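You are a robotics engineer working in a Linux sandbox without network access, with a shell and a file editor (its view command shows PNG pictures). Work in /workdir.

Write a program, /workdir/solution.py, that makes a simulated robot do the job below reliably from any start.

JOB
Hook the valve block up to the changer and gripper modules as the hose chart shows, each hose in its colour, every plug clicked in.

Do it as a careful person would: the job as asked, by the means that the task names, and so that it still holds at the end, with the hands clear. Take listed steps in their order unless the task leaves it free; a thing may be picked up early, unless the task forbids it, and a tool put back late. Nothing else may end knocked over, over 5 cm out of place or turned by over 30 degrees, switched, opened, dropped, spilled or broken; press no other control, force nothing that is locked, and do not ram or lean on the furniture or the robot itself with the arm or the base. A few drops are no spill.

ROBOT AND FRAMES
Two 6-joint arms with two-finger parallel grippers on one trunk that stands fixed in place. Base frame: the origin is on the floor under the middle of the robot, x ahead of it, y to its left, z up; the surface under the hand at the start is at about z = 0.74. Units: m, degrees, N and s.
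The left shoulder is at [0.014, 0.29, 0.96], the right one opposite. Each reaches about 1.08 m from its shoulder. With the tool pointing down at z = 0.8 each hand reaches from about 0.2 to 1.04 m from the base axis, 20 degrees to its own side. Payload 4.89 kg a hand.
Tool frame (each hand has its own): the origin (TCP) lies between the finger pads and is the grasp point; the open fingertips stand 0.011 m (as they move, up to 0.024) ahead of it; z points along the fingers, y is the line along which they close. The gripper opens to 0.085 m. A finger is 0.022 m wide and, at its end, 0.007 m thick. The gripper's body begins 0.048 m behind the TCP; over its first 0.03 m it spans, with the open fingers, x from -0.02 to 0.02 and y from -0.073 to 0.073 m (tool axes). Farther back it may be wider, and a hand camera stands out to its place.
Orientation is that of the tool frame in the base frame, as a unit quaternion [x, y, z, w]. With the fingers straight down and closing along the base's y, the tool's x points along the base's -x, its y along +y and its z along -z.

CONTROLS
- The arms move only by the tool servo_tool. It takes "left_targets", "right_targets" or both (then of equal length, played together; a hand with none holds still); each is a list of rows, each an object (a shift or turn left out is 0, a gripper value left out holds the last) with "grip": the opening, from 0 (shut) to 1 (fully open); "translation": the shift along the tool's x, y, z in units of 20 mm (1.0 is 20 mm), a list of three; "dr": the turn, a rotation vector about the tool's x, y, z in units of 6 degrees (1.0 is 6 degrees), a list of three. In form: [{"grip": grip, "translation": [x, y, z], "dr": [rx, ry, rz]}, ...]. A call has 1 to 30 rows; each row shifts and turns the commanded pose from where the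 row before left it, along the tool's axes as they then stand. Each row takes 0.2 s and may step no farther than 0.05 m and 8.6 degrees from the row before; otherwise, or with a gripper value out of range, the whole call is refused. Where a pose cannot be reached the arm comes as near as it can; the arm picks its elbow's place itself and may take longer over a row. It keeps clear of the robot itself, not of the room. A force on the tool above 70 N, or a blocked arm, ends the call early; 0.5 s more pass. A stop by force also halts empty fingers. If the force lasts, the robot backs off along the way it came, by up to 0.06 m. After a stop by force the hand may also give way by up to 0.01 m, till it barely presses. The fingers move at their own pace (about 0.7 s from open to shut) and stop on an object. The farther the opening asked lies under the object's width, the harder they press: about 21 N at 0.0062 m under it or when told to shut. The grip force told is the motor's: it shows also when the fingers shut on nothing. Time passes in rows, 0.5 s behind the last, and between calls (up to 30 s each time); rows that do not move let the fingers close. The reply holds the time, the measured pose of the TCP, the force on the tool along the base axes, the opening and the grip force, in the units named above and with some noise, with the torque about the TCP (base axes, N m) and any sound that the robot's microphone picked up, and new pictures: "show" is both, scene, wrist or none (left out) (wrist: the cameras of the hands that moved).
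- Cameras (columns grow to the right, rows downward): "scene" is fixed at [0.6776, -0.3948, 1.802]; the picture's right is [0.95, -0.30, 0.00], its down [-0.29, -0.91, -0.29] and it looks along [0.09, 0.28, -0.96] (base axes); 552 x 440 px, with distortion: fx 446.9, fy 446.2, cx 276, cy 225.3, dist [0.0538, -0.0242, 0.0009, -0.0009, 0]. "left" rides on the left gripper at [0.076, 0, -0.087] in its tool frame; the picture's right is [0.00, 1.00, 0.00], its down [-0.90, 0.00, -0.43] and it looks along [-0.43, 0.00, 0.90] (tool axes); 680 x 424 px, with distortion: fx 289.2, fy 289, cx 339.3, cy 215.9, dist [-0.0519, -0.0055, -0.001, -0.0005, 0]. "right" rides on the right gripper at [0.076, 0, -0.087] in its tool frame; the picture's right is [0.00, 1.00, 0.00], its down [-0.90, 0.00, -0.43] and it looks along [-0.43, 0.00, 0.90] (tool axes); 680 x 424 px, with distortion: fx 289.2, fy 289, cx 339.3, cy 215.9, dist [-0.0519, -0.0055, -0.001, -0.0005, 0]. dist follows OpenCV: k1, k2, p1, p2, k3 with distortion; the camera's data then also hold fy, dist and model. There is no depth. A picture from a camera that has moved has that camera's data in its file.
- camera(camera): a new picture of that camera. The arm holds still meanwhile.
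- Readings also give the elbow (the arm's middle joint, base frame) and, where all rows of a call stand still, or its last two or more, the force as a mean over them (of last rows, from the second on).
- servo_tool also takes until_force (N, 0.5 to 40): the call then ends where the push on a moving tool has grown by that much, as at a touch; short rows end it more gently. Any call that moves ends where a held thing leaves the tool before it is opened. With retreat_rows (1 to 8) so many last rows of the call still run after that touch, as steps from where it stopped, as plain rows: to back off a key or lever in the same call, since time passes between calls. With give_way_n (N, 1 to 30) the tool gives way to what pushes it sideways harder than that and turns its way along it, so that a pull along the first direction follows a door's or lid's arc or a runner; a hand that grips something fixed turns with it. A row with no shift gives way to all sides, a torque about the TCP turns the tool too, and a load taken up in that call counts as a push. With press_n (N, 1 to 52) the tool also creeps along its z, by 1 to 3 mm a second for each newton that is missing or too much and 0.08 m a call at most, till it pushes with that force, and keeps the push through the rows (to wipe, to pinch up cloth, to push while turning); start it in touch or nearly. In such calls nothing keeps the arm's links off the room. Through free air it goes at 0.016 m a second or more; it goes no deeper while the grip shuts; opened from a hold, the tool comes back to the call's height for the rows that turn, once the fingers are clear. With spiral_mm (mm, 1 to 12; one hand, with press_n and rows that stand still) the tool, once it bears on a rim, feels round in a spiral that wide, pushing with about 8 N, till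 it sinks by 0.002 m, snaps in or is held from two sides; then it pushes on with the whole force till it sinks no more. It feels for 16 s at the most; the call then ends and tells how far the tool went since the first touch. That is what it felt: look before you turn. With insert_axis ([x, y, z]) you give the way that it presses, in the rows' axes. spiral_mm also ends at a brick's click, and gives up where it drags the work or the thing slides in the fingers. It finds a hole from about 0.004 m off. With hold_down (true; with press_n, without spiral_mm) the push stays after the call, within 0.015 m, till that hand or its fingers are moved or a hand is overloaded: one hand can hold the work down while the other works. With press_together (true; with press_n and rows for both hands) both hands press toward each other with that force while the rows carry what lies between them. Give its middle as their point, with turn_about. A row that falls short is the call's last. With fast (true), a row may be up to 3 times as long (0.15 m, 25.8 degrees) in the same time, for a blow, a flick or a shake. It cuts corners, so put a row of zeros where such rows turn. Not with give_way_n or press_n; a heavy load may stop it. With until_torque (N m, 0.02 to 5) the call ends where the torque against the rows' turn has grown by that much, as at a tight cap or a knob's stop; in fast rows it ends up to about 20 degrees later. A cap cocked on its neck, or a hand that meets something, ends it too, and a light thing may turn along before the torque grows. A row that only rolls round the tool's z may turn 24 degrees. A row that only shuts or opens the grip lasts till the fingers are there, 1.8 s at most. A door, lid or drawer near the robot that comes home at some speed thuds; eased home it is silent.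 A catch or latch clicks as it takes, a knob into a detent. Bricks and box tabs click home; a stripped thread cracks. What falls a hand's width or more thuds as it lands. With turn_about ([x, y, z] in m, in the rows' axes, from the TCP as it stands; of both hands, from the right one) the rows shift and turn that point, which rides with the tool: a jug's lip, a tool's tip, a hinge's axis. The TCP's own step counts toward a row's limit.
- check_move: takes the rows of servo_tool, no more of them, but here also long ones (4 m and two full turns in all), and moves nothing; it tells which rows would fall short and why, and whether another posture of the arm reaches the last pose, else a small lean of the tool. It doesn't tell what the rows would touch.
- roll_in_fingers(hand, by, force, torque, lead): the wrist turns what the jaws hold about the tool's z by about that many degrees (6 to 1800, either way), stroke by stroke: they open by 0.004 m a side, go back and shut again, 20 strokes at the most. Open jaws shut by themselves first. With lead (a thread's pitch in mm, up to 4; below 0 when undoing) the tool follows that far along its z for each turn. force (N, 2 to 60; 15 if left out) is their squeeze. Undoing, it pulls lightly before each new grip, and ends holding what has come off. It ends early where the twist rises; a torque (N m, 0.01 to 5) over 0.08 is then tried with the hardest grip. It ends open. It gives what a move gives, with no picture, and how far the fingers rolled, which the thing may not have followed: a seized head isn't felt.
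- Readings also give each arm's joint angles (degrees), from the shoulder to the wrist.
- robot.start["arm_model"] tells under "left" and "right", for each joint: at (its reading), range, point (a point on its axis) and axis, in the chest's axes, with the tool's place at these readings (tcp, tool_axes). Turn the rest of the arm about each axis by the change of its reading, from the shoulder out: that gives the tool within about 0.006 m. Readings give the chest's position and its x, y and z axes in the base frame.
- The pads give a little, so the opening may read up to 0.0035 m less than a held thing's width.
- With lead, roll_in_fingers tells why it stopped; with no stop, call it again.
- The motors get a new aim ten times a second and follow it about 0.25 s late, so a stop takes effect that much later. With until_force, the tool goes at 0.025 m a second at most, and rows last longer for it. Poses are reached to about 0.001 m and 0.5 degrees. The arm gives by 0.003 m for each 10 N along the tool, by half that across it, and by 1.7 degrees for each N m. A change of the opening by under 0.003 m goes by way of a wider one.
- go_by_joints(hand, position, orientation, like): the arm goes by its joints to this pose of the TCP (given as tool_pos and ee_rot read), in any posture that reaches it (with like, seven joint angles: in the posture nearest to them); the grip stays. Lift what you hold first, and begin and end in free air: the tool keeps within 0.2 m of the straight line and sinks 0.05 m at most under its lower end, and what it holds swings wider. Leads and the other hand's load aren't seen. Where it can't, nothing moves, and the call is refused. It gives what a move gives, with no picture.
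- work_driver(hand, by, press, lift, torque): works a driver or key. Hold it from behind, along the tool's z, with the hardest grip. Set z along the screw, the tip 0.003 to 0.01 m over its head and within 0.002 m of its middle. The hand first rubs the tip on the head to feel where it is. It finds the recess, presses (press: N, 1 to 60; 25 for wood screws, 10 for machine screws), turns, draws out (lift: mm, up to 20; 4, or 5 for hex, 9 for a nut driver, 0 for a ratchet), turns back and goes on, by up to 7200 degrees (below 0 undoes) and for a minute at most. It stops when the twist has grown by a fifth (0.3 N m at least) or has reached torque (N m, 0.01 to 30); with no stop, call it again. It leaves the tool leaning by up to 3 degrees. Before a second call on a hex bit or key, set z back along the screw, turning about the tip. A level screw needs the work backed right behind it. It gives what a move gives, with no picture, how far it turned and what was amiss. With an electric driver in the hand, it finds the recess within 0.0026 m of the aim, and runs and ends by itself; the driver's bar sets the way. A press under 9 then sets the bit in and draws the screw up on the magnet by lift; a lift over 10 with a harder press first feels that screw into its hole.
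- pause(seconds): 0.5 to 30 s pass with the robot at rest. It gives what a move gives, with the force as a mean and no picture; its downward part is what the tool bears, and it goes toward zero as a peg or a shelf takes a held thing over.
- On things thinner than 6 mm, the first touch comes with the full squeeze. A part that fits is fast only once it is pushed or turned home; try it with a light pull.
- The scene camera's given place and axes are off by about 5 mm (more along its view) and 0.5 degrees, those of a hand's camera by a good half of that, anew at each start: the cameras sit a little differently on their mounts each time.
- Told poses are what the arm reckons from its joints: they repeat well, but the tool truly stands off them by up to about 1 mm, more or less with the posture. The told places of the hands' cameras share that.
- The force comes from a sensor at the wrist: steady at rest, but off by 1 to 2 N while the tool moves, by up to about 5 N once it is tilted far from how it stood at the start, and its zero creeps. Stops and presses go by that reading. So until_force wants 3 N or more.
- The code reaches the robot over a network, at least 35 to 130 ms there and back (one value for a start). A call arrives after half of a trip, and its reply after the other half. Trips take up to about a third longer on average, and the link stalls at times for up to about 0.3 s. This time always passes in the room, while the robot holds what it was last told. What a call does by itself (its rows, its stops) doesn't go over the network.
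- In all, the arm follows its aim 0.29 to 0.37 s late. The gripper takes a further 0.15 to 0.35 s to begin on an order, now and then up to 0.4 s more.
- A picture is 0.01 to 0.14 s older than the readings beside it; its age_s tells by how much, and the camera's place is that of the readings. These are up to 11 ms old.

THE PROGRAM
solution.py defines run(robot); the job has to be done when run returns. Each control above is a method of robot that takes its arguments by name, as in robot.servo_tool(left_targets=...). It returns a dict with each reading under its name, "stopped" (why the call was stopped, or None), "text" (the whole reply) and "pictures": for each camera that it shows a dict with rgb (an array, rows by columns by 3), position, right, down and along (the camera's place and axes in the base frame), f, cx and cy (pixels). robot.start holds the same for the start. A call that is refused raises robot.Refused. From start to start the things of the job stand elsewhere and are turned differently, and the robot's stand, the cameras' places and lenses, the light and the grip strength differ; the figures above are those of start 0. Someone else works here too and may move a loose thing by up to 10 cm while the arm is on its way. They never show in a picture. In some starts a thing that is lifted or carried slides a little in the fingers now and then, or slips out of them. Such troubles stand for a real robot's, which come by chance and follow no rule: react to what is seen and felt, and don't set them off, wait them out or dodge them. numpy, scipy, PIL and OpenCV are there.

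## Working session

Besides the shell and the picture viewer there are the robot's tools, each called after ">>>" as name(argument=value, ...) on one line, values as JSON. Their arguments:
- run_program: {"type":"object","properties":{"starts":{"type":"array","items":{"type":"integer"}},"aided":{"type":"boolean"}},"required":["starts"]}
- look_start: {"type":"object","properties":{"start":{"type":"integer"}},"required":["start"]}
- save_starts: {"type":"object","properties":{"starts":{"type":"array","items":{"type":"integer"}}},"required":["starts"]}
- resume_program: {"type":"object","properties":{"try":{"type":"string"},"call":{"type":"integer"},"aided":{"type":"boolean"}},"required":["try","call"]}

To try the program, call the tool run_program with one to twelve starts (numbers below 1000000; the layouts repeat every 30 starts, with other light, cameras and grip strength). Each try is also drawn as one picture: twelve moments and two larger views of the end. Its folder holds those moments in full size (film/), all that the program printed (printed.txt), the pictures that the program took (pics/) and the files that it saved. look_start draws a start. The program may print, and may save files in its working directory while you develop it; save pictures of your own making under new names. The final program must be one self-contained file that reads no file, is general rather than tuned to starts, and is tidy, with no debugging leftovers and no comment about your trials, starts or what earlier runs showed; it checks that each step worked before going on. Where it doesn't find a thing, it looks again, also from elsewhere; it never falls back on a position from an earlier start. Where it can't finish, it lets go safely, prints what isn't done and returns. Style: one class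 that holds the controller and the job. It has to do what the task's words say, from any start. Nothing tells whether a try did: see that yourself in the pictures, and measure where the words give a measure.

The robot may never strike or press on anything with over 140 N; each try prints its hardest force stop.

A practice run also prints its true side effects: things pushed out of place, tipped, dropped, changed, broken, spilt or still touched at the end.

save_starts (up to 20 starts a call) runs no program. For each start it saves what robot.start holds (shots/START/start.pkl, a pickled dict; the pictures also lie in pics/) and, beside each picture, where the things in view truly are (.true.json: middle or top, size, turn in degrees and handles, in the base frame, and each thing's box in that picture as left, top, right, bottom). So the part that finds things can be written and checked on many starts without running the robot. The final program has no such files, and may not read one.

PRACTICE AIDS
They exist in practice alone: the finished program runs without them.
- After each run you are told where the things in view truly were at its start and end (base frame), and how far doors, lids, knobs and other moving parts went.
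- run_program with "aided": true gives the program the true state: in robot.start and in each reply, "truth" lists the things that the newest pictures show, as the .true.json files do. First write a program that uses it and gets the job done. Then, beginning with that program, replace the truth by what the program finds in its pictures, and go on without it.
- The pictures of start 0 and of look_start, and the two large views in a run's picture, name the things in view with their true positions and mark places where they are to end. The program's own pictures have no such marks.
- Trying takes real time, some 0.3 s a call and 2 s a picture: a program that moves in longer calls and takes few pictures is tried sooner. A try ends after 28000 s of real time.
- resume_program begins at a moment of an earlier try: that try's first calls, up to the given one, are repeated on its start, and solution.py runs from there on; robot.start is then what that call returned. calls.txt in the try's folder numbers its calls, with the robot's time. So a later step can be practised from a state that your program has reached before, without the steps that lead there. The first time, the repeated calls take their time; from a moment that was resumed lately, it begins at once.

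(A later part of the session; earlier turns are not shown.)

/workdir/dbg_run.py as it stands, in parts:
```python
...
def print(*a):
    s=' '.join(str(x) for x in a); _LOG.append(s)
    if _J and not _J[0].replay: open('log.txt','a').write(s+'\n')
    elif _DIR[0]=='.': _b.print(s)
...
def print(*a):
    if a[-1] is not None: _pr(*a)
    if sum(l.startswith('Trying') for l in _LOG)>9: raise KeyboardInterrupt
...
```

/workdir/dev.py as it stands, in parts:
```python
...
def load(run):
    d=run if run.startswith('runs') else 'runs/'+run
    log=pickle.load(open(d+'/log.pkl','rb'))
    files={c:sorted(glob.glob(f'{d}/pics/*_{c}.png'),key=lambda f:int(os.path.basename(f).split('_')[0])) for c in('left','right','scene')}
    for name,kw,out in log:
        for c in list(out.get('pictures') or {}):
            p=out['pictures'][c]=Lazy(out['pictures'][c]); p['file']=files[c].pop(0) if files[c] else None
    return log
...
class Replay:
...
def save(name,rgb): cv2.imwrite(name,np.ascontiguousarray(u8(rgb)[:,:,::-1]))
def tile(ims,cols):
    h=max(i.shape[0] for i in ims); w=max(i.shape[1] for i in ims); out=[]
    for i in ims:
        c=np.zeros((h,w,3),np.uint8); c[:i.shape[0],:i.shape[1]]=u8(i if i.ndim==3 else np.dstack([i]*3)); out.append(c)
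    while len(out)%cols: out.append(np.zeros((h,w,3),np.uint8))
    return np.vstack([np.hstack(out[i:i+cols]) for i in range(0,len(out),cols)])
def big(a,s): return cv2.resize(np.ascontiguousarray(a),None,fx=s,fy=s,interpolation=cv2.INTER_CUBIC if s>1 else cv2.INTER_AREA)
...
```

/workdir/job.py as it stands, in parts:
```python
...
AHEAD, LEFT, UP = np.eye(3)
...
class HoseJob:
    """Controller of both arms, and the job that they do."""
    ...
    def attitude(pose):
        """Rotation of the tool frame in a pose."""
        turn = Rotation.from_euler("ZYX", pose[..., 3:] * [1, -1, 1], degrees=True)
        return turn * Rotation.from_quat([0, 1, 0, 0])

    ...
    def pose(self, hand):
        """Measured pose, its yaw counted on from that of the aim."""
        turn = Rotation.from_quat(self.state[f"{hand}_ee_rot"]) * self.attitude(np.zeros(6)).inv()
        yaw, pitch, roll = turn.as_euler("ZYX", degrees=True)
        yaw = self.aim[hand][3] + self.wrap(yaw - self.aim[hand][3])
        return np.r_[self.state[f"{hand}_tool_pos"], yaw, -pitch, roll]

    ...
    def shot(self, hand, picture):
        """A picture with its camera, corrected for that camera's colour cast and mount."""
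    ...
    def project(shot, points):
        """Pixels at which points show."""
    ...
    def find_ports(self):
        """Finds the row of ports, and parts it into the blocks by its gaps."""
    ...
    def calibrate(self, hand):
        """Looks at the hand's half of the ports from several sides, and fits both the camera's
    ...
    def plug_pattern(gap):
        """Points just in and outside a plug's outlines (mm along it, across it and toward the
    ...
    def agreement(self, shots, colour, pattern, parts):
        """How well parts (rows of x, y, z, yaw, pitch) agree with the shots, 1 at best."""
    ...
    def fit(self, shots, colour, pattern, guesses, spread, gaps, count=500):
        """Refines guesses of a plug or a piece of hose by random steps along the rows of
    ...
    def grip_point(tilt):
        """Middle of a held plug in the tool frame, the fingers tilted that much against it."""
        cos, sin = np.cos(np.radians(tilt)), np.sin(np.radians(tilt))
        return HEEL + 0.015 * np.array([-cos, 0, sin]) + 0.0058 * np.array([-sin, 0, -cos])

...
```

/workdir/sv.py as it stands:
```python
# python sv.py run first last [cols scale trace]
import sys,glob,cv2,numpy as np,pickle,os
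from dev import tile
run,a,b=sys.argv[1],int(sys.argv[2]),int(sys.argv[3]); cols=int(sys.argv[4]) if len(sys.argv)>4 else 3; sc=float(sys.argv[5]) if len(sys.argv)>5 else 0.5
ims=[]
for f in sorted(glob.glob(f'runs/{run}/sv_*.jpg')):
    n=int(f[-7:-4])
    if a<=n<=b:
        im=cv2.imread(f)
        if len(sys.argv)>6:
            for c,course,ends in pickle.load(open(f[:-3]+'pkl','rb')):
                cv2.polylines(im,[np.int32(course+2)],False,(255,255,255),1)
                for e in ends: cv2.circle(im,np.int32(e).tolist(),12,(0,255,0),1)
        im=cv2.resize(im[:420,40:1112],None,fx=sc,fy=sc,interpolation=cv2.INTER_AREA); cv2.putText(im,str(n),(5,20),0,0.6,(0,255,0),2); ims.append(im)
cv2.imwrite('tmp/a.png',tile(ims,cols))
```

```bash
cd /workdir; cut -c1-170 runs/010_start0/log.txt | grep -v "crowding 0\|locate_part\|take \|push"; ls runs/010_start0 | tr '\n' ' '; python - <<'E'
from dev import *
fs=sorted(glob.glob('runs/010_start0/spy*'))[:14]
cv2.imwrite('tmp/a.png',tile([cv2.imread(f)[0:330,120:560] for f in fs],4))
E
```

```text
  [18] survey scene(18,222,c17.2)
[18] connect B(0.809,-0.036 y-7 s0.87) 2
mid [0.7966,-0.0356,1.0135,-2.334,37.606,0.1689] [('b', [0.813, -0.036, 0.998])]
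top [0.7967,-0.035,1.2601,0.0462,55.013,-0.0886] [('b', [0.817, -0.034, 1.25]), ('b', [0.728, -0.002, 0.793])]
top2 [0.7967,-0.035,1.2601,0.0462,55.013,-0.0886] [('b', [0.817, -0.034, 1.25]), ('b', [0.733, -0.004, 0.791])]
over [0.694,-0.0537,1.2601,25.753,55.2192,0.1846] [('b', [0.713, -0.044, 1.25])]
a15 [0.7143,0.0161,1.1938,25.3063,47.9128,-0.1699] [('b', [0.731, 0.025, 1.181])]
a30 [0.7809,0.1018,1.1382,22.0575,41.018,-0.0264] [('b', [0.797, 0.109, 1.123])]
a60 [0.848,0.1885,0.9602,9.3454,27.0249,0.0626] [('b', [0.861, 0.191, 0.941])]
  [38] held_plug [0.0004,0.0,0.0003] tilt 24 was 20
  [46] survey scene(16,1122,c15.1)
[46] connect B(0.758,-0.063 y-70 s0.81) 7 2
  [53] held_plug [-0.0001,-0.0,-0.0] tilt 20 was 20
  [60] survey scene(16,222,c18.6)
[60] connect R(0.863,0.123 y-23 s0.80) 0
mid [0.8399,0.128,1.0138,-10.5816,37.4393,0.0973] [('r', [0.857, 0.125, 0.997])]
top [0.8,0.1287,1.2597,0.0462,55.013,-0.0886] [('r', [0.822, 0.129, 1.249]), ('r', [0.797, 0.08, 0.806])]
top2 [0.8,0.1287,1.2597,0.0462,55.013,-0.0886] [('r', [0.822, 0.129, 1.249]), ('r', [0.81, 0.082, 0.806])]
over [0.6935,0.0067,1.26,26.6164,55.2205,-0.018] [('r', [0.713, 0.017, 1.25]), ('r', [0.722, -0.039, 0.806])]
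a15 [0.7131,0.0775,1.1938,25.435,47.8112,0.024] [('r', [0.732, 0.087, 1.18])]
a30 [0.7774,0.1639,1.1384,22.3515,41.1391,-0.0854] [('r', [0.795, 0.172, 1.123])]
a60 [0.8478,0.2583,0.96,9.6926,26.9047,-0.0489] [('r', [0.861, 0.261, 0.94])]
  [80] held_plug [0.0009,-0.0,0.0007] tilt 23 was 20
  [88] survey scene(13,222,c10.4)
[88] connect R(0.724,0.030 y-124 s0.88) 5 0
  [94] held_plug [-0.0007,-0.0,-0.0005] tilt 18 was 20
  [101] survey scene(14,222,c10.1)
[101] connect Y(0.859,0.171 y14 s0.73) 9
mid [0.8401,0.169,1.0134,5.6662,37.4282,0.0244] []
top [0.7998,0.1686,1.2602,-0.1345,54.962,0.1345] []
top2 [0.7998,0.1686,1.2602,-0.1345,54.962,0.1345] []
over [0.6943,0.1738,1.2601,-25.4305,55.0295,0.058] []
a15 [0.7171,0.1055,1.1941,-24.5713,48.0006,0.1458] []
a30 [0.7854,0.0219,1.1385,-21.1809,41.1701,-0.0353] []
a60 [0.8475,-0.0547,0.9595,-9.153,26.9703,-0.0826] []
  [121] held_plug [0.0004,0.0,0.0003] tilt 25 was 20
  [129] survey scene(14,1222,c10.1)
[129] connect Y(0.747,0.174 y72 s0.85) 13 9
  [132] crowding 330
  [133] crowding 282
[133] lay_aside H[Y(0.918,-0.084,0.7440 y0 s0.00),Y(0.747,0.174 y72 s0.85) c10]
Trying again: there is no way to lay the hose aside
  [135] survey scene(13,222,c16.2)
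[135] connect Y(0.952,0.392 y-1 s0.70) 3
  [148] held_plug [0.0017,-0.0,0.0012] tilt 27 was 20
  [156] survey scene(13,222,c20.0)
[156] connect Y(0.608,-0.074 y-126 s0.69) 6 3
  [163] held_plug [0.0,0.0,0.0] tilt 23 was 20
  [170] survey scene(11,,c0.0)
calls.txt film film.png log.pkl log.txt pics printed.txt solution.py spy_027_mid.jpg spy_029_top.jpg spy_030_top2.jpg spy_032_over.jpg spy_034_a15.jpg spy_036_a30.jpg spy_038_a60.jpg spy_069_mid.jpg spy_071_top.jpg spy_072_top2.jpg spy_074_over.jpg spy_076_a15.jpg spy_078_a30.jpg spy_080_a60.jpg spy_110_mid.jpg spy_112_top.jpg spy_113_top2.jpg spy_115_over.jpg spy_117_a15.jpg spy_119_a30.jpg spy_121_a60.jpg sv_018.jpg sv_018.pkl sv_046.jpg sv_046.pkl sv_060.jpg sv_060.pkl sv_088.jpg sv_088.pkl sv_101.jpg sv_101.pkl sv_129.jpg sv_129.pkl sv_135.jpg sv_135.pkl sv_156.jpg sv_156.pkl sv_170.jpg sv_170.pkl 
```

View /workdir/tmp/a.png

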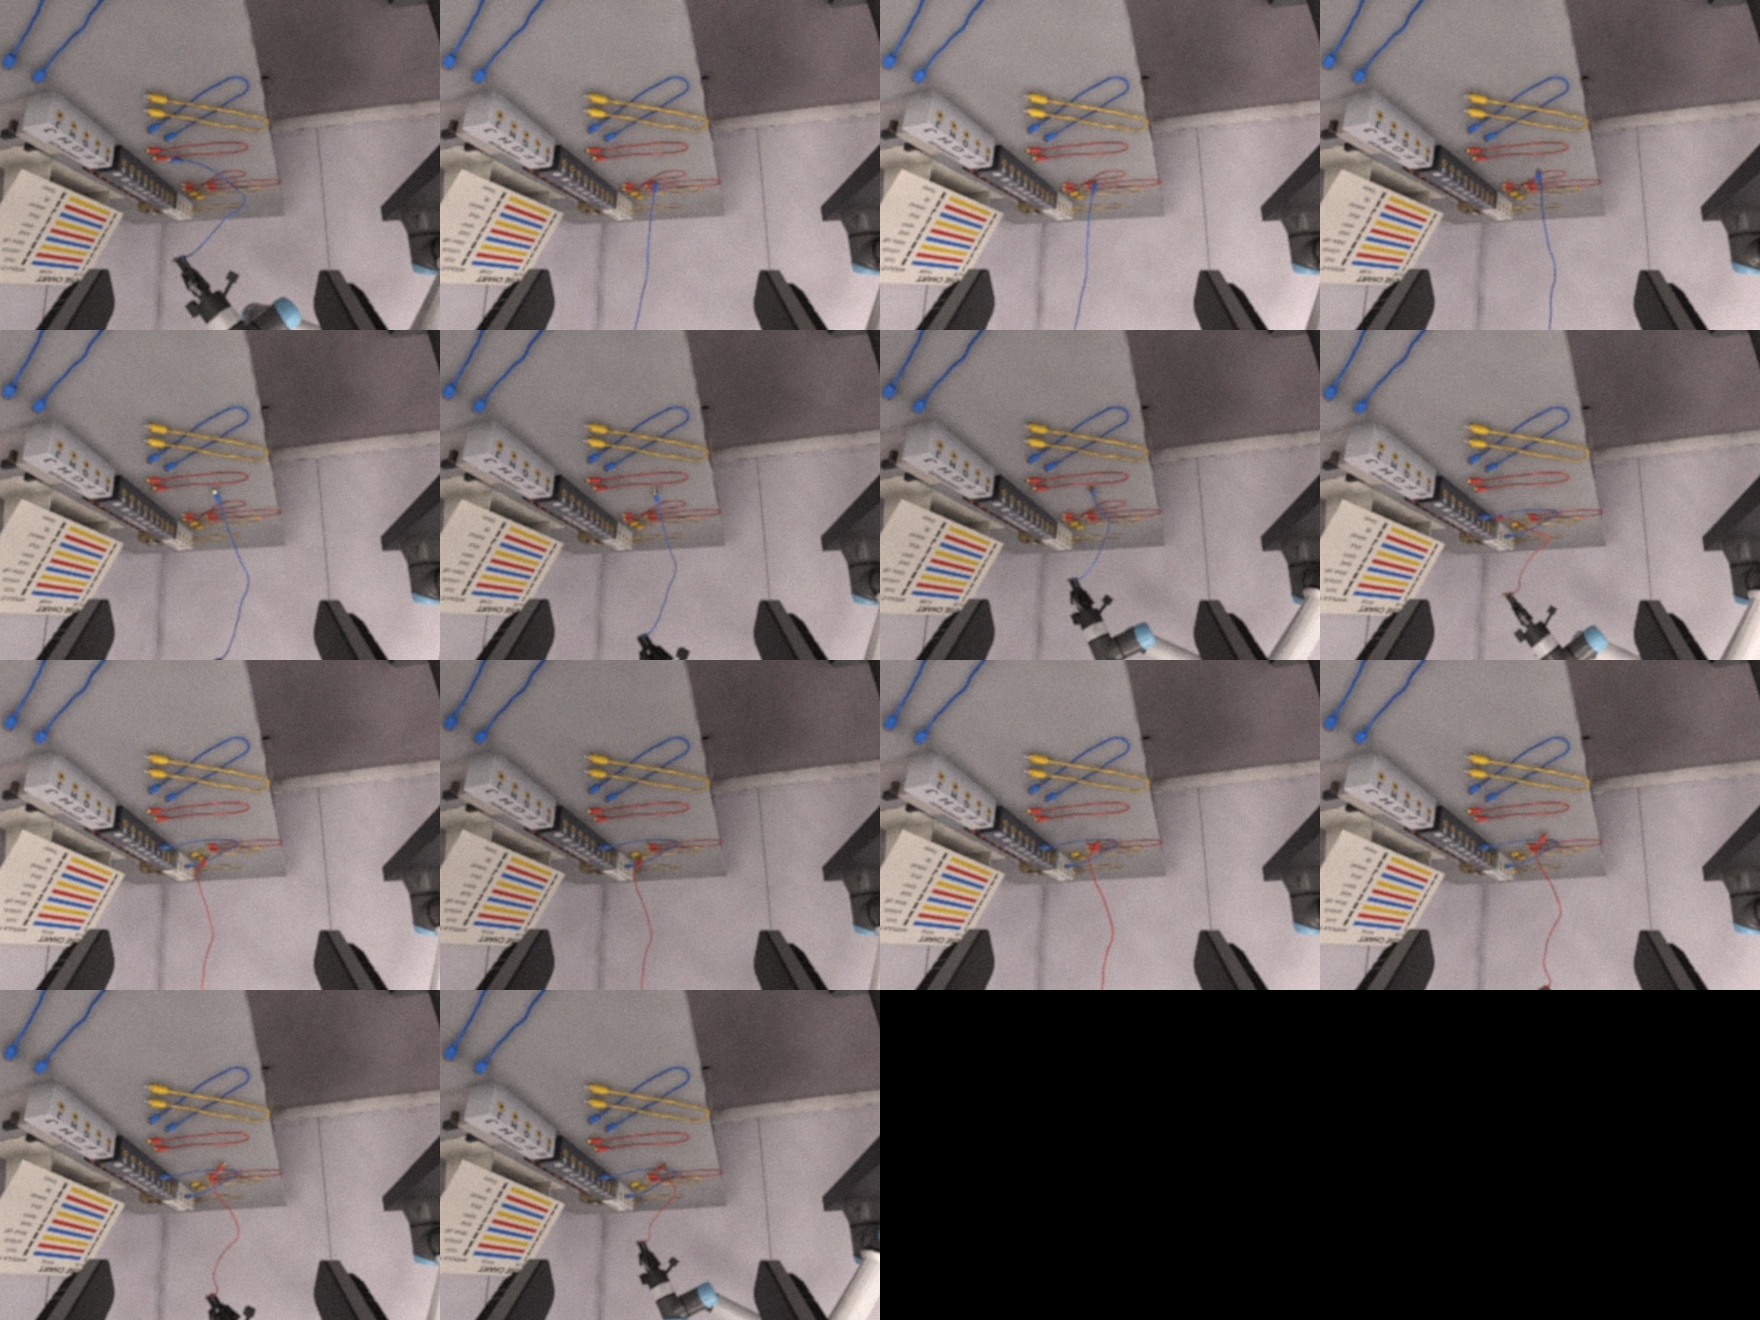

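```bash
cd /workdir; python sv.py 010_start0 0 420 3 0.45; cp tmp/a.png tmp/b.png; python sv.py 010_start5 0 420 3 0.45; python - <<'E'
import cv2,numpy as np
cv2.imwrite('/workdir/tmp/a.png',np.vstack([cv2.imread('/workdir/tmp/b.png'),cv2.imread('/workdir/tmp/a.png')]))
E
cut -c1-150 runs/010_start5/log.txt | grep -v "crowding 0\|locate_part\|take \|push\|^a[136]\|^mid"; grep -h push runs/010_start*/log.txt | awk '{printf "%s%s ",$3,($4=="snap"?"S\n":"")}' | tr '\n' '|'
```

```text
  [18] survey scene(18,222,c18.5)
[18] connect R(0.825,0.115 y-4 s0.88) 8
top [0.8,0.1156,1.26,0.0,55.0,0.0] [('r', [0.822, 0.116, 1.25]), ('r', [0.727, 0.161, 0.799])]
top2 [0.8,0.1156,1.26,0.0,55.0,0.0] [('r', [0.822, 0.117, 1.25]), ('r', [0.747, 0.14, 0.795])]
Trying again: a move ended early: out of reach
  [35] survey scene(18,222,c18.9)
[35] connect B(0.836,0.029 y-4 s0.78) 2
top [0.8,0.0298,1.26,0.0,55.0,0.0] [('b', [0.82, 0.032, 1.25]), ('b', [0.697, 0.079, 0.8])]
top2 [0.8,0.0298,1.26,0.0,55.0,0.0] [('b', [0.82, 0.032, 1.25]), ('b', [0.713, 0.067, 0.792])]
over [0.6938,0.0068,1.2602,25.8593,55.0751,-0.3104] [('b', [0.712, 0.017, 1.251])]
  [55] held_plug [0.0018,-0.0,0.0013] tilt 23 was 20
  [63] survey scene(17,1122,c10.6)
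[63] connect B(0.709,-0.011 y-87 s0.84) 7 2
  [69] held_plug [0.0003,0.0,0.0002] tilt 19 was 20
  [76] survey scene(16,222,c10.2)
[76] connect R(0.839,0.199 y-14 s0.85) 0
top [0.8,0.203,1.26,0.0,55.0,0.0] [('r', [0.822, 0.203, 1.25]), ('r', [0.727, 0.224, 0.798])]
top2 [0.8,0.203,1.26,0.0,55.0,0.0] [('r', [0.822, 0.203, 1.25]), ('r', [0.754, 0.195, 0.794])]
over [0.6942,0.0761,1.26,25.4924,54.9375,-0.156] [('r', [0.714, 0.085, 1.251]), ('r', [0.679, 0.032, 0.795])]
  [96] held_plug [0.0004,-0.0,0.0003] tilt 24 was 20
  [104] survey scene(13,222,c11.0)
[104] connect R(0.648,0.105 y-100 s0.85) 5 0
  [110] held_plug [-0.0002,0.0,-0.0001] tilt 14 was 20
  [117] survey scene(14,222,c23.0)
[117] connect Y(0.785,0.257 y8 s0.83) 9
  [130] held_plug [0.0024,-0.0,0.0018] tilt 22 was 20
  [138] survey scene(14,222,c16.5)
[138] connect Y(0.617,0.155 y127 s0.75) 13 9
  [145] held_plug [0.0013,-0.0,0.0009] tilt 30 was 20
  [152] survey scene(12,,c0.0)
0.0092 0.0149S| 0.0083 0.0115S| 0.0072 0.0148S| 0.0063 0.0150S| 0.0068 0.0149S| 0.0084 0.0149S| 0.0055 0.0092S| 0.0082 0.0112S| 0.0071 0.0111S| 0.0077 0.0103S| 0.0086 0.0111S| 0.0048 0.0088S| 0.0045 0.0073S| 
```

View /workdir/tmp/a.png

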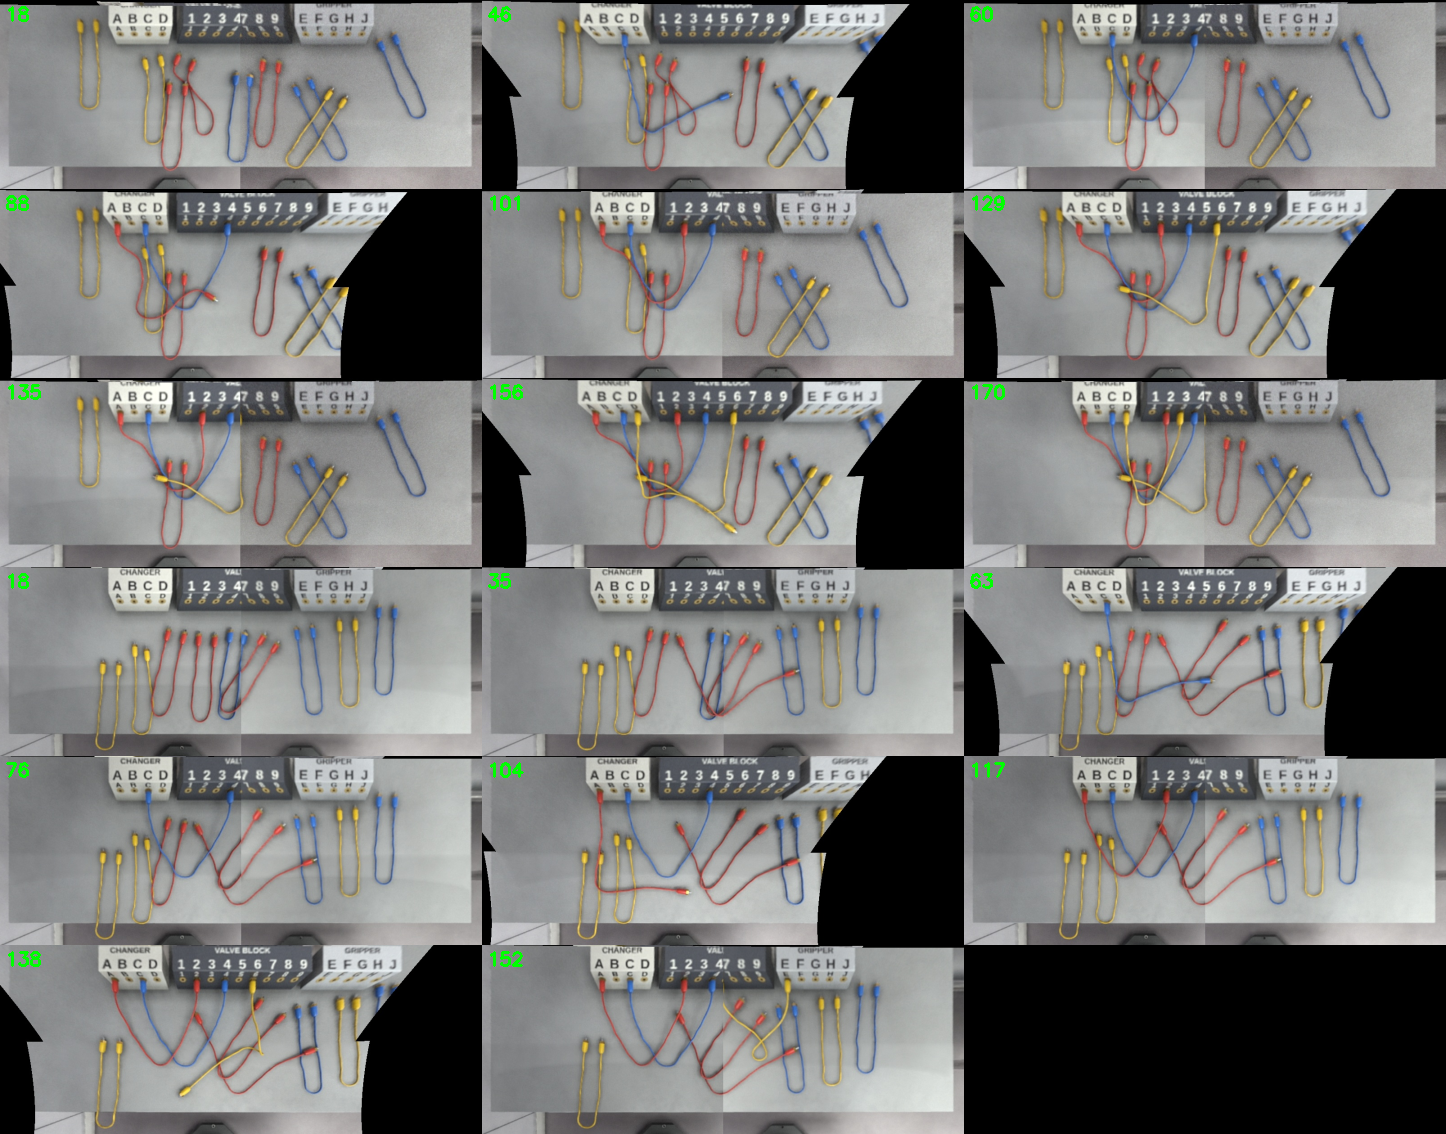

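```bash
cd /workdir; python - <<'E'
from dev import *
for run in ('010_start0','010_start5'):
    log=pickle.load(open(f'runs/{run}/log.pkl','rb'))
    seen=set()
    for i,(n,k,o) in enumerate(log):
        P=[t for t in o.get('truth',[]) if 'plug' in t['name']]
        new=[t for t in P if tuple(np.round(t['centre'],2)) not in seen]
        for t in P: seen.add(tuple(np.round(t['centre'],2)))
        if n=='camera':
            tp=np.array(o['left_tool_pos'])
            new=[t for t in new if np.linalg.norm(t['centre']-tp)>0.05]
            print(i,f"{o['clock']:.1f}",tp.round(3),[(t['name'][0],t['centre'],t.get('tilt')) for t in new][:3])
E
```

```text
Traceback (most recent call last):
  File "<stdin>", line 10, in <module>
KeyError: 'left_tool_pos'
```

```bash
cd /workdir; python - <<'E'
from dev import *
for run in ('010_start0','010_start5'):
    log=pickle.load(open(f'runs/{run}/log.pkl','rb'))
    seen=set()
    for i,(n,k,o) in enumerate(log):
        P=[t for t in o.get('truth',[]) if 'plug' in t['name']]
        new=[t for t in P if tuple(np.round(t['centre'],2)) not in seen]
        for t in P: seen.add(tuple(np.round(t['centre'],2)))
        if 'left_tool_pos' in o: tp=np.array(o['left_tool_pos']); ck=o['clock']
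        if n=='camera':
            new=[t for t in new if np.linalg.norm(t['centre']-tp)>0.05]
            if new: print(i,f"{ck:.1f}",tp.round(3),[(t['name'][0],t['centre'],t.get('tilt')) for t in new][:2])
E
```

```text
31 64.4 [ 0.694 -0.054  1.26 ] [('b', [0.697, -0.06, 0.786], 7)]
70 144.3 [0.8   0.129 1.259] [('r', [0.797, 0.08, 0.806], 23)]
71 144.3 [0.8   0.129 1.259] [('r', [0.81, 0.082, 0.806], 22)]
73 147.1 [0.693 0.007 1.26 ] [('r', [0.722, -0.039, 0.806], 22)]
28 62.4 [0.8   0.116 1.26 ] [('r', [0.727, 0.161, 0.799], 6)]
29 62.4 [0.8   0.116 1.26 ] [('r', [0.747, 0.14, 0.795], 2)]
46 99.5 [0.799 0.032 1.26 ] [('b', [0.713, 0.067, 0.792], 9)]
48 102.0 [0.694 0.008 1.26 ] [('b', [0.644, 0.037, 0.789], 8)]
86 178.5 [0.801 0.203 1.259] [('r', [0.727, 0.224, 0.798], 4)]
87 178.5 [0.801 0.203 1.259] [('r', [0.754, 0.195, 0.794], 1)]
89 181.4 [0.694 0.076 1.26 ] [('r', [0.679, 0.032, 0.795], 6)]
95 188.1 [0.848 0.308 0.96 ] [('r', [0.652, 0.098, 0.747], 90)]
```

```bash
cd /workdir; python - <<'E'
from dev import *
class R: start=pickle.load(open('shots/0/start.pkl','rb'))
j=HoseJob(R)
def show(run,a,b):
    log=load(run)
    for i in range(a,b):
        n,k,o=log[i]; h='left' if 'left_targets' in k else 'right'; j.state=o
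        print(i,h,len(k[h+'_targets']),k[h+'_targets'][0].get('grip'),j.pose(h).round(3),o[h+'_opening'],o[h+'_force'],(o['stopped'] or '')[:30])
    return log
l=show('009_start0',198,212); ims=[l[i][2]['pictures']['right']['rgb'][:300,140:540] for i in (198,199) if l[i][2].get('pictures')]
l=show('009_start5',182,187); ims+=[p['rgb'][:300,140:540] for i in (182,183) for p in (l[i][2].get('pictures') or {}).values()]
l=show('009_start5',364,369); ims+=[p['rgb'][:300,140:540] for i in (364,365) for p in (l[i][2].get('pictures') or {}).values()]
save('tmp/a.png',tile(ims,3))
E
grep -A1 "^\[197\|^\[208" runs/009_start0/log2.txt | cut -c1-150
```

```text
198 right 12 0.27 [  0.92   -0.305   0.866 -55.4    15.935   0.318] 0.0229 [-0.9, -0.1, 0.5] 
199 right 5 0.27 [  0.804  -0.383   0.867 -55.59   15.945  -0.173] 0.0229 [-0.8, -0.5, -0.4] 
200 right 4 0.27 [  0.863  -0.346   0.794 -55.538   0.101   0.053] 0.0229 [-0.2, -0.2, 0.8] 
201 right 4 None [  0.862  -0.345   0.774 -54.788   0.942   2.166] 0.022 [-4.8, 1.3, 3.4] 
202 right 1 0 [  0.863  -0.346   0.768 -55.034   0.535   1.7  ] 0.0032 [0.2, -0.4, 0.0] stopped in row 1 (right hand):
203 right 21 None [ 0.701 -0.378  0.912  0.343 25.294  0.04 ] 0.0184 [0.7, 0.2, 0.8] 
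204 right 15 None [ 0.635 -0.379  0.784  0.     0.458 -0.115] 0.0184 [-0.1, -0.4, 0.7] 
205 right 1 0.27 [ 0.635 -0.379  0.784  0.     0.458 -0.115] 0.0223 [-0.1, -0.5, 1.0] 
206 right 3 None [ 0.635 -0.379  0.875  0.001  0.458 -0.229] 0.0223 [-0.1, -0.5, 0.5] 
207 right 7 1 [ 0.775 -0.253  1.035  0.309 13.782  0.309] 0.0851 [-0.8, -0.1, 0.7] 
208 right 5 1 [  0.725  -0.253   0.994   0.    -17.832   0.   ] 0.0851 [-1.0, -0.4, 0.6] 
209 right 12 0.27 [  0.919  -0.302   0.866 -53.387  16.086  -0.015] 0.0229 [-1.1, 0.6, 0.1] 
210 right 5 0.27 [  0.806  -0.385   0.867 -53.409  16.137   0.143] 0.0229 [-0.1, -0.4, 0.6] 
211 right 5 0.27 [  0.864  -0.345   0.794 -54.514  -0.306  -0.157] 0.0229 [-0.2, -0.2, 0.4] 
182 left 14 0.27 [ 0.776  0.18   0.866 51.983 16.144  0.059] 0.0232 [0.3, 0.6, 0.1] 
183 left 5 0.27 [ 0.886  0.093  0.866 51.983 16.144  0.059] 0.0232 [0.0, 0.7, -0.1] 
184 left 5 0.27 [ 0.831  0.133  0.798 49.03   0.104 -0.048] 0.0232 [-0.4, -0.2, 0.8] 
185 left 3 None [ 0.832  0.132  0.769 49.03   0.104 -0.048] 0.0232 [-0.3, -0.1, 0.2] 
186 left 1 0 [ 0.832  0.132  0.769 49.03  -0.36   0.038] 0.012 [0.0, 0.0, 0.5] 
364 left 5 0.27 [  0.835   0.298   0.866 -11.561  15.973  -0.234] 0.0224 [0.2, -0.6, -2.0] 
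365 left 5 0.27 [  0.807   0.163   0.867 -11.475  15.839  -0.027] 0.0224 [0.5, -0.1, -1.5] 
366 left 5 0.27 [ 0.822  0.23   0.794 -8.49   0.237 -0.097] 0.0224 [0.4, 0.5, 0.5] 
367 left 4 None [ 0.823  0.23   0.768 -8.49   0.334  0.14 ] 0.0228 [-1.0, 1.2, 7.7] 
368 left 1 0 [ 0.823  0.229  0.768 -8.604  0.343  0.026] 0.0 [-1.1, -0.4, 7.6] 
[197] lay_aside H[B(0.919,-0.087,0.7440 y0 s0.00),B(0.898,-0.401 y-62 s0.64) c24]
  [199] locate_part B(0.864,-0.346,0.7424 y-55 p6 s0.76)
--
[208] lay_aside H[B(0.918,-0.087,0.7440 y0 s0.00),B(0.898,-0.401 y-61 s0.65) c24]
  [210] locate_part B(0.864,-0.345,0.7433 y-54 p6 s0.79)
```

View /workdir/tmp/a.png

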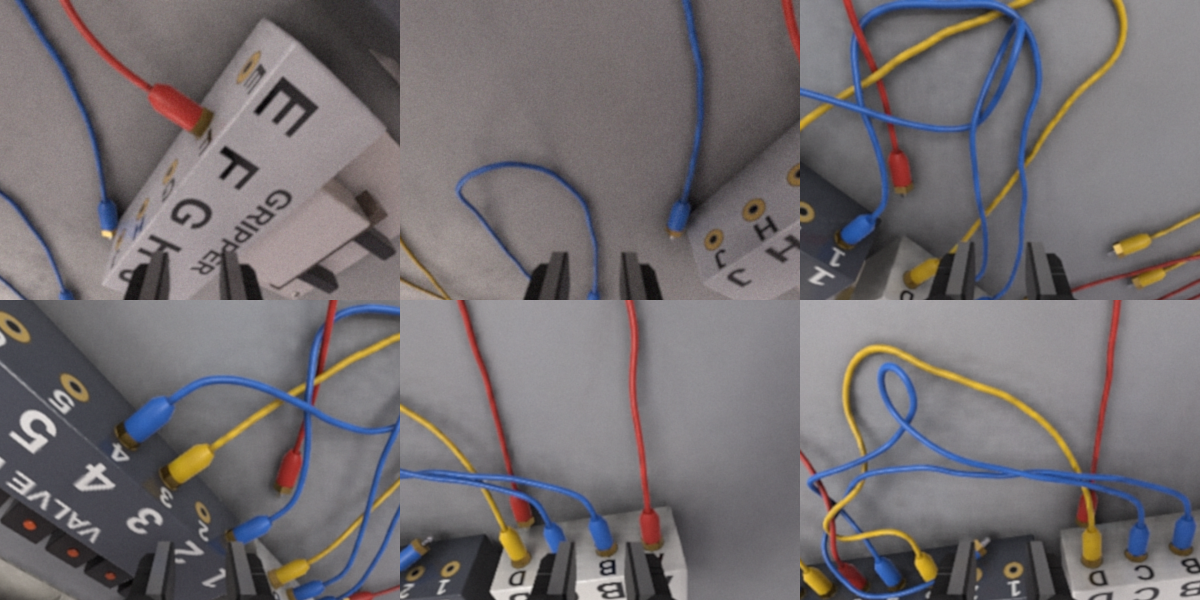

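```bash
cd /workdir; cat > t_held.py <<'E'
from dev import *
out=[];ims=[]
for run in ('009_start0','009_start5','010_start0','010_start5'):
    r=Replay(run); j=HoseJob(r); j.find_ports(); j.calibrate('left'); j.calibrate('right')
    for i,(n,k,o) in enumerate(r.log):
        if k.get('show')!='wrist': continue
        h='left' if 'left_targets' in k else 'right'
        if not 0.012<o[h+'_opening']<0.016: continue
        j.state=o; j.aim[h][3]=0; pose=j.pose(h); shot=j.shot(h,o['pictures'][h]); turn=j.attitude(pose)
        if abs(pose[4]-20)>0.7: continue
        at=pose[:3]+turn.apply(j.grip_point(20)); sight=(at-shot.eye)/np.linalg.norm(at-shot.eye); up=np.cross(sight,LEFT)
        g=np.array([[*at,pose[3],0]]); sc=[j.agreement([shot],c,j.plug_pattern(0.7),g)[0] for c in range(3)]; c=int(np.argmax(sc))
        gaps=(2.5,1.8,1.2,0.9,0.7,0.7)
        a=j.fit([shot],c,j.plug_pattern,g,[[*0.003*up,0,0],[*0.001*LEFT,0,0]],gaps)
        b=j.fit([shot],c,j.plug_pattern,g,[[*0.003*up,0,0],[*0.001*LEFT,0,0],[0,0,0,0,7]],gaps)
        print(run[2:],i,h[0],'RYB'[c],f'{sc[c]:.2f} | {1000*(a.at-at)@up:.1f} {1000*(a.at-at)[1]:.1f} {a.score:.2f} | {1000*(b.at-at)@up:.1f} p{b.pitch:.0f} {b.score:.2f}')
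        u,v=j.project(shot,at).astype(int); ims.append(shot.rgb[v-45:v+45,u-45:u+45])
save('tmp/a.png',big(tile(ims[:44],11),1.5))
E
python t_held.py | pr -2 -t -w 130
```

```text
9_start0 93 l Y 0.58 | 0.0 0.2 0.61 | -1.7 p-6 0.64		 9_start5 201 l R 0.37 | 0.6 -0.6 0.52 | 0.4 p-2 0.53
9_start0 106 l Y 0.56 | 0.7 0.2 0.59 | -1.6 p-9 0.58		 9_start5 232 r B 0.51 | 1.0 -0.1 0.63 | 1.1 p-1 0.63
9_start0 152 r R 0.53 | 0.8 0.4 0.64 | 0.6 p-2 0.65		 9_start5 245 r B 0.60 | -0.4 -0.2 0.65 | -0.3 p2 0.66
9_start0 164 r R 0.55 | 0.7 0.0 0.63 | 0.7 p-3 0.65		 9_start5 285 l R 0.60 | -0.7 -0.4 0.68 | -0.6 p-2 0.69
9_start0 190 r B 0.60 | -0.3 0.1 0.62 | -0.2 p2 0.63		 9_start5 312 r Y 0.51 | 1.1 -0.3 0.58 | -0.7 p-8 0.59
9_start0 233 r B 0.49 | 0.6 0.2 0.56 | 0.7 p-4 0.59		 9_start5 327 r Y 0.58 | 0.3 -0.1 0.59 | 0.5 p1 0.60
9_start0 467 l B 0.54 | 0.7 0.4 0.66 | 0.7 p1 0.67		 9_start5 353 l R 0.58 | -0.6 -0.3 0.66 | -0.5 p-1 0.66
9_start0 513 l B 0.58 | -0.9 0.3 0.66 | -0.9 p1 0.66		 9_start5 392 l R 0.57 | 0.6 -0.2 0.67 | 0.5 p-2 0.69
9_start0 552 l Y 0.59 | 0.1 -0.0 0.59 | -1.3 p-4 0.61		 0_start0 38 l B 0.58 | -0.4 0.4 0.62 | -0.6 p-4 0.64
9_start0 586 r Y 0.56 | 0.2 0.3 0.58 | -1.4 p-6 0.60		 0_start0 53 r B 0.57 | 0.1 0.4 0.62 | 0.0 p0 0.62
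9_start0 599 r Y 0.55 | 1.4 0.0 0.60 | 2.0 p3 0.61		 0_start0 80 l R 0.51 | -1.2 0.3 0.65 | -1.1 p-3 0.65
9_start0 613 l B 0.64 | 0.4 -0.0 0.65 | 0.5 p0 0.66		 0_start0 94 l R 0.58 | 0.3 0.5 0.64 | 0.8 p2 0.64
9_start0 627 l B 0.58 | -1.0 0.2 0.67 | -0.9 p-2 0.68		 0_start0 121 l Y 0.54 | 1.3 0.1 0.58 | -0.4 p-5 0.60
9_start5 55 l Y 0.53 | 1.2 -0.4 0.58 | -0.9 p-7 0.61		 0_start0 148 l Y 0.56 | 0.2 0.3 0.59 | -2.1 p-8 0.61
9_start5 68 l Y 0.50 | 1.2 -0.5 0.59 | -1.3 p-10 0.60		 0_start0 163 r Y 0.44 | 1.0 0.7 0.57 | -0.0 p-3 0.59
9_start5 88 l B 0.58 | -0.2 -0.2 0.59 | -0.2 p-3 0.61		 0_start5 55 l B 0.33 | -2.1 -0.6 0.63 | -2.2 p-3 0.65
9_start5 101 l B 0.48 | -1.4 -0.5 0.67 | -1.3 p4 0.69		 0_start5 69 l B 0.54 | -0.4 -0.5 0.69 | -0.3 p0 0.69
9_start5 115 r B 0.57 | 0.5 -0.3 0.63 | 0.4 p2 0.64		 0_start5 96 l R 0.52 | -0.6 -0.6 0.66 | -0.5 p-4 0.68
9_start5 129 l B 0.62 | -0.1 -0.3 0.65 | -0.3 p-2 0.66		 0_start5 110 l R 0.47 | 0.2 -1.0 0.62 | 0.2 p6 0.63
9_start5 143 r Y 0.58 | 0.5 -0.1 0.60 | 0.4 p-0 0.60		 0_start5 130 l Y 0.43 | -2.7 -0.5 0.61 | -3.0 p-2 0.62
9_start5 156 r Y 0.57 | 0.9 -0.1 0.59 | -1.2 p-8 0.62		 0_start5 145 r Y 0.46 | 1.4 -0.1 0.48 | -1.8 p-10 0.52
9_start5 169 r R 0.54 | 0.0 -0.7 0.64 | -0.1 p-3 0.65
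```

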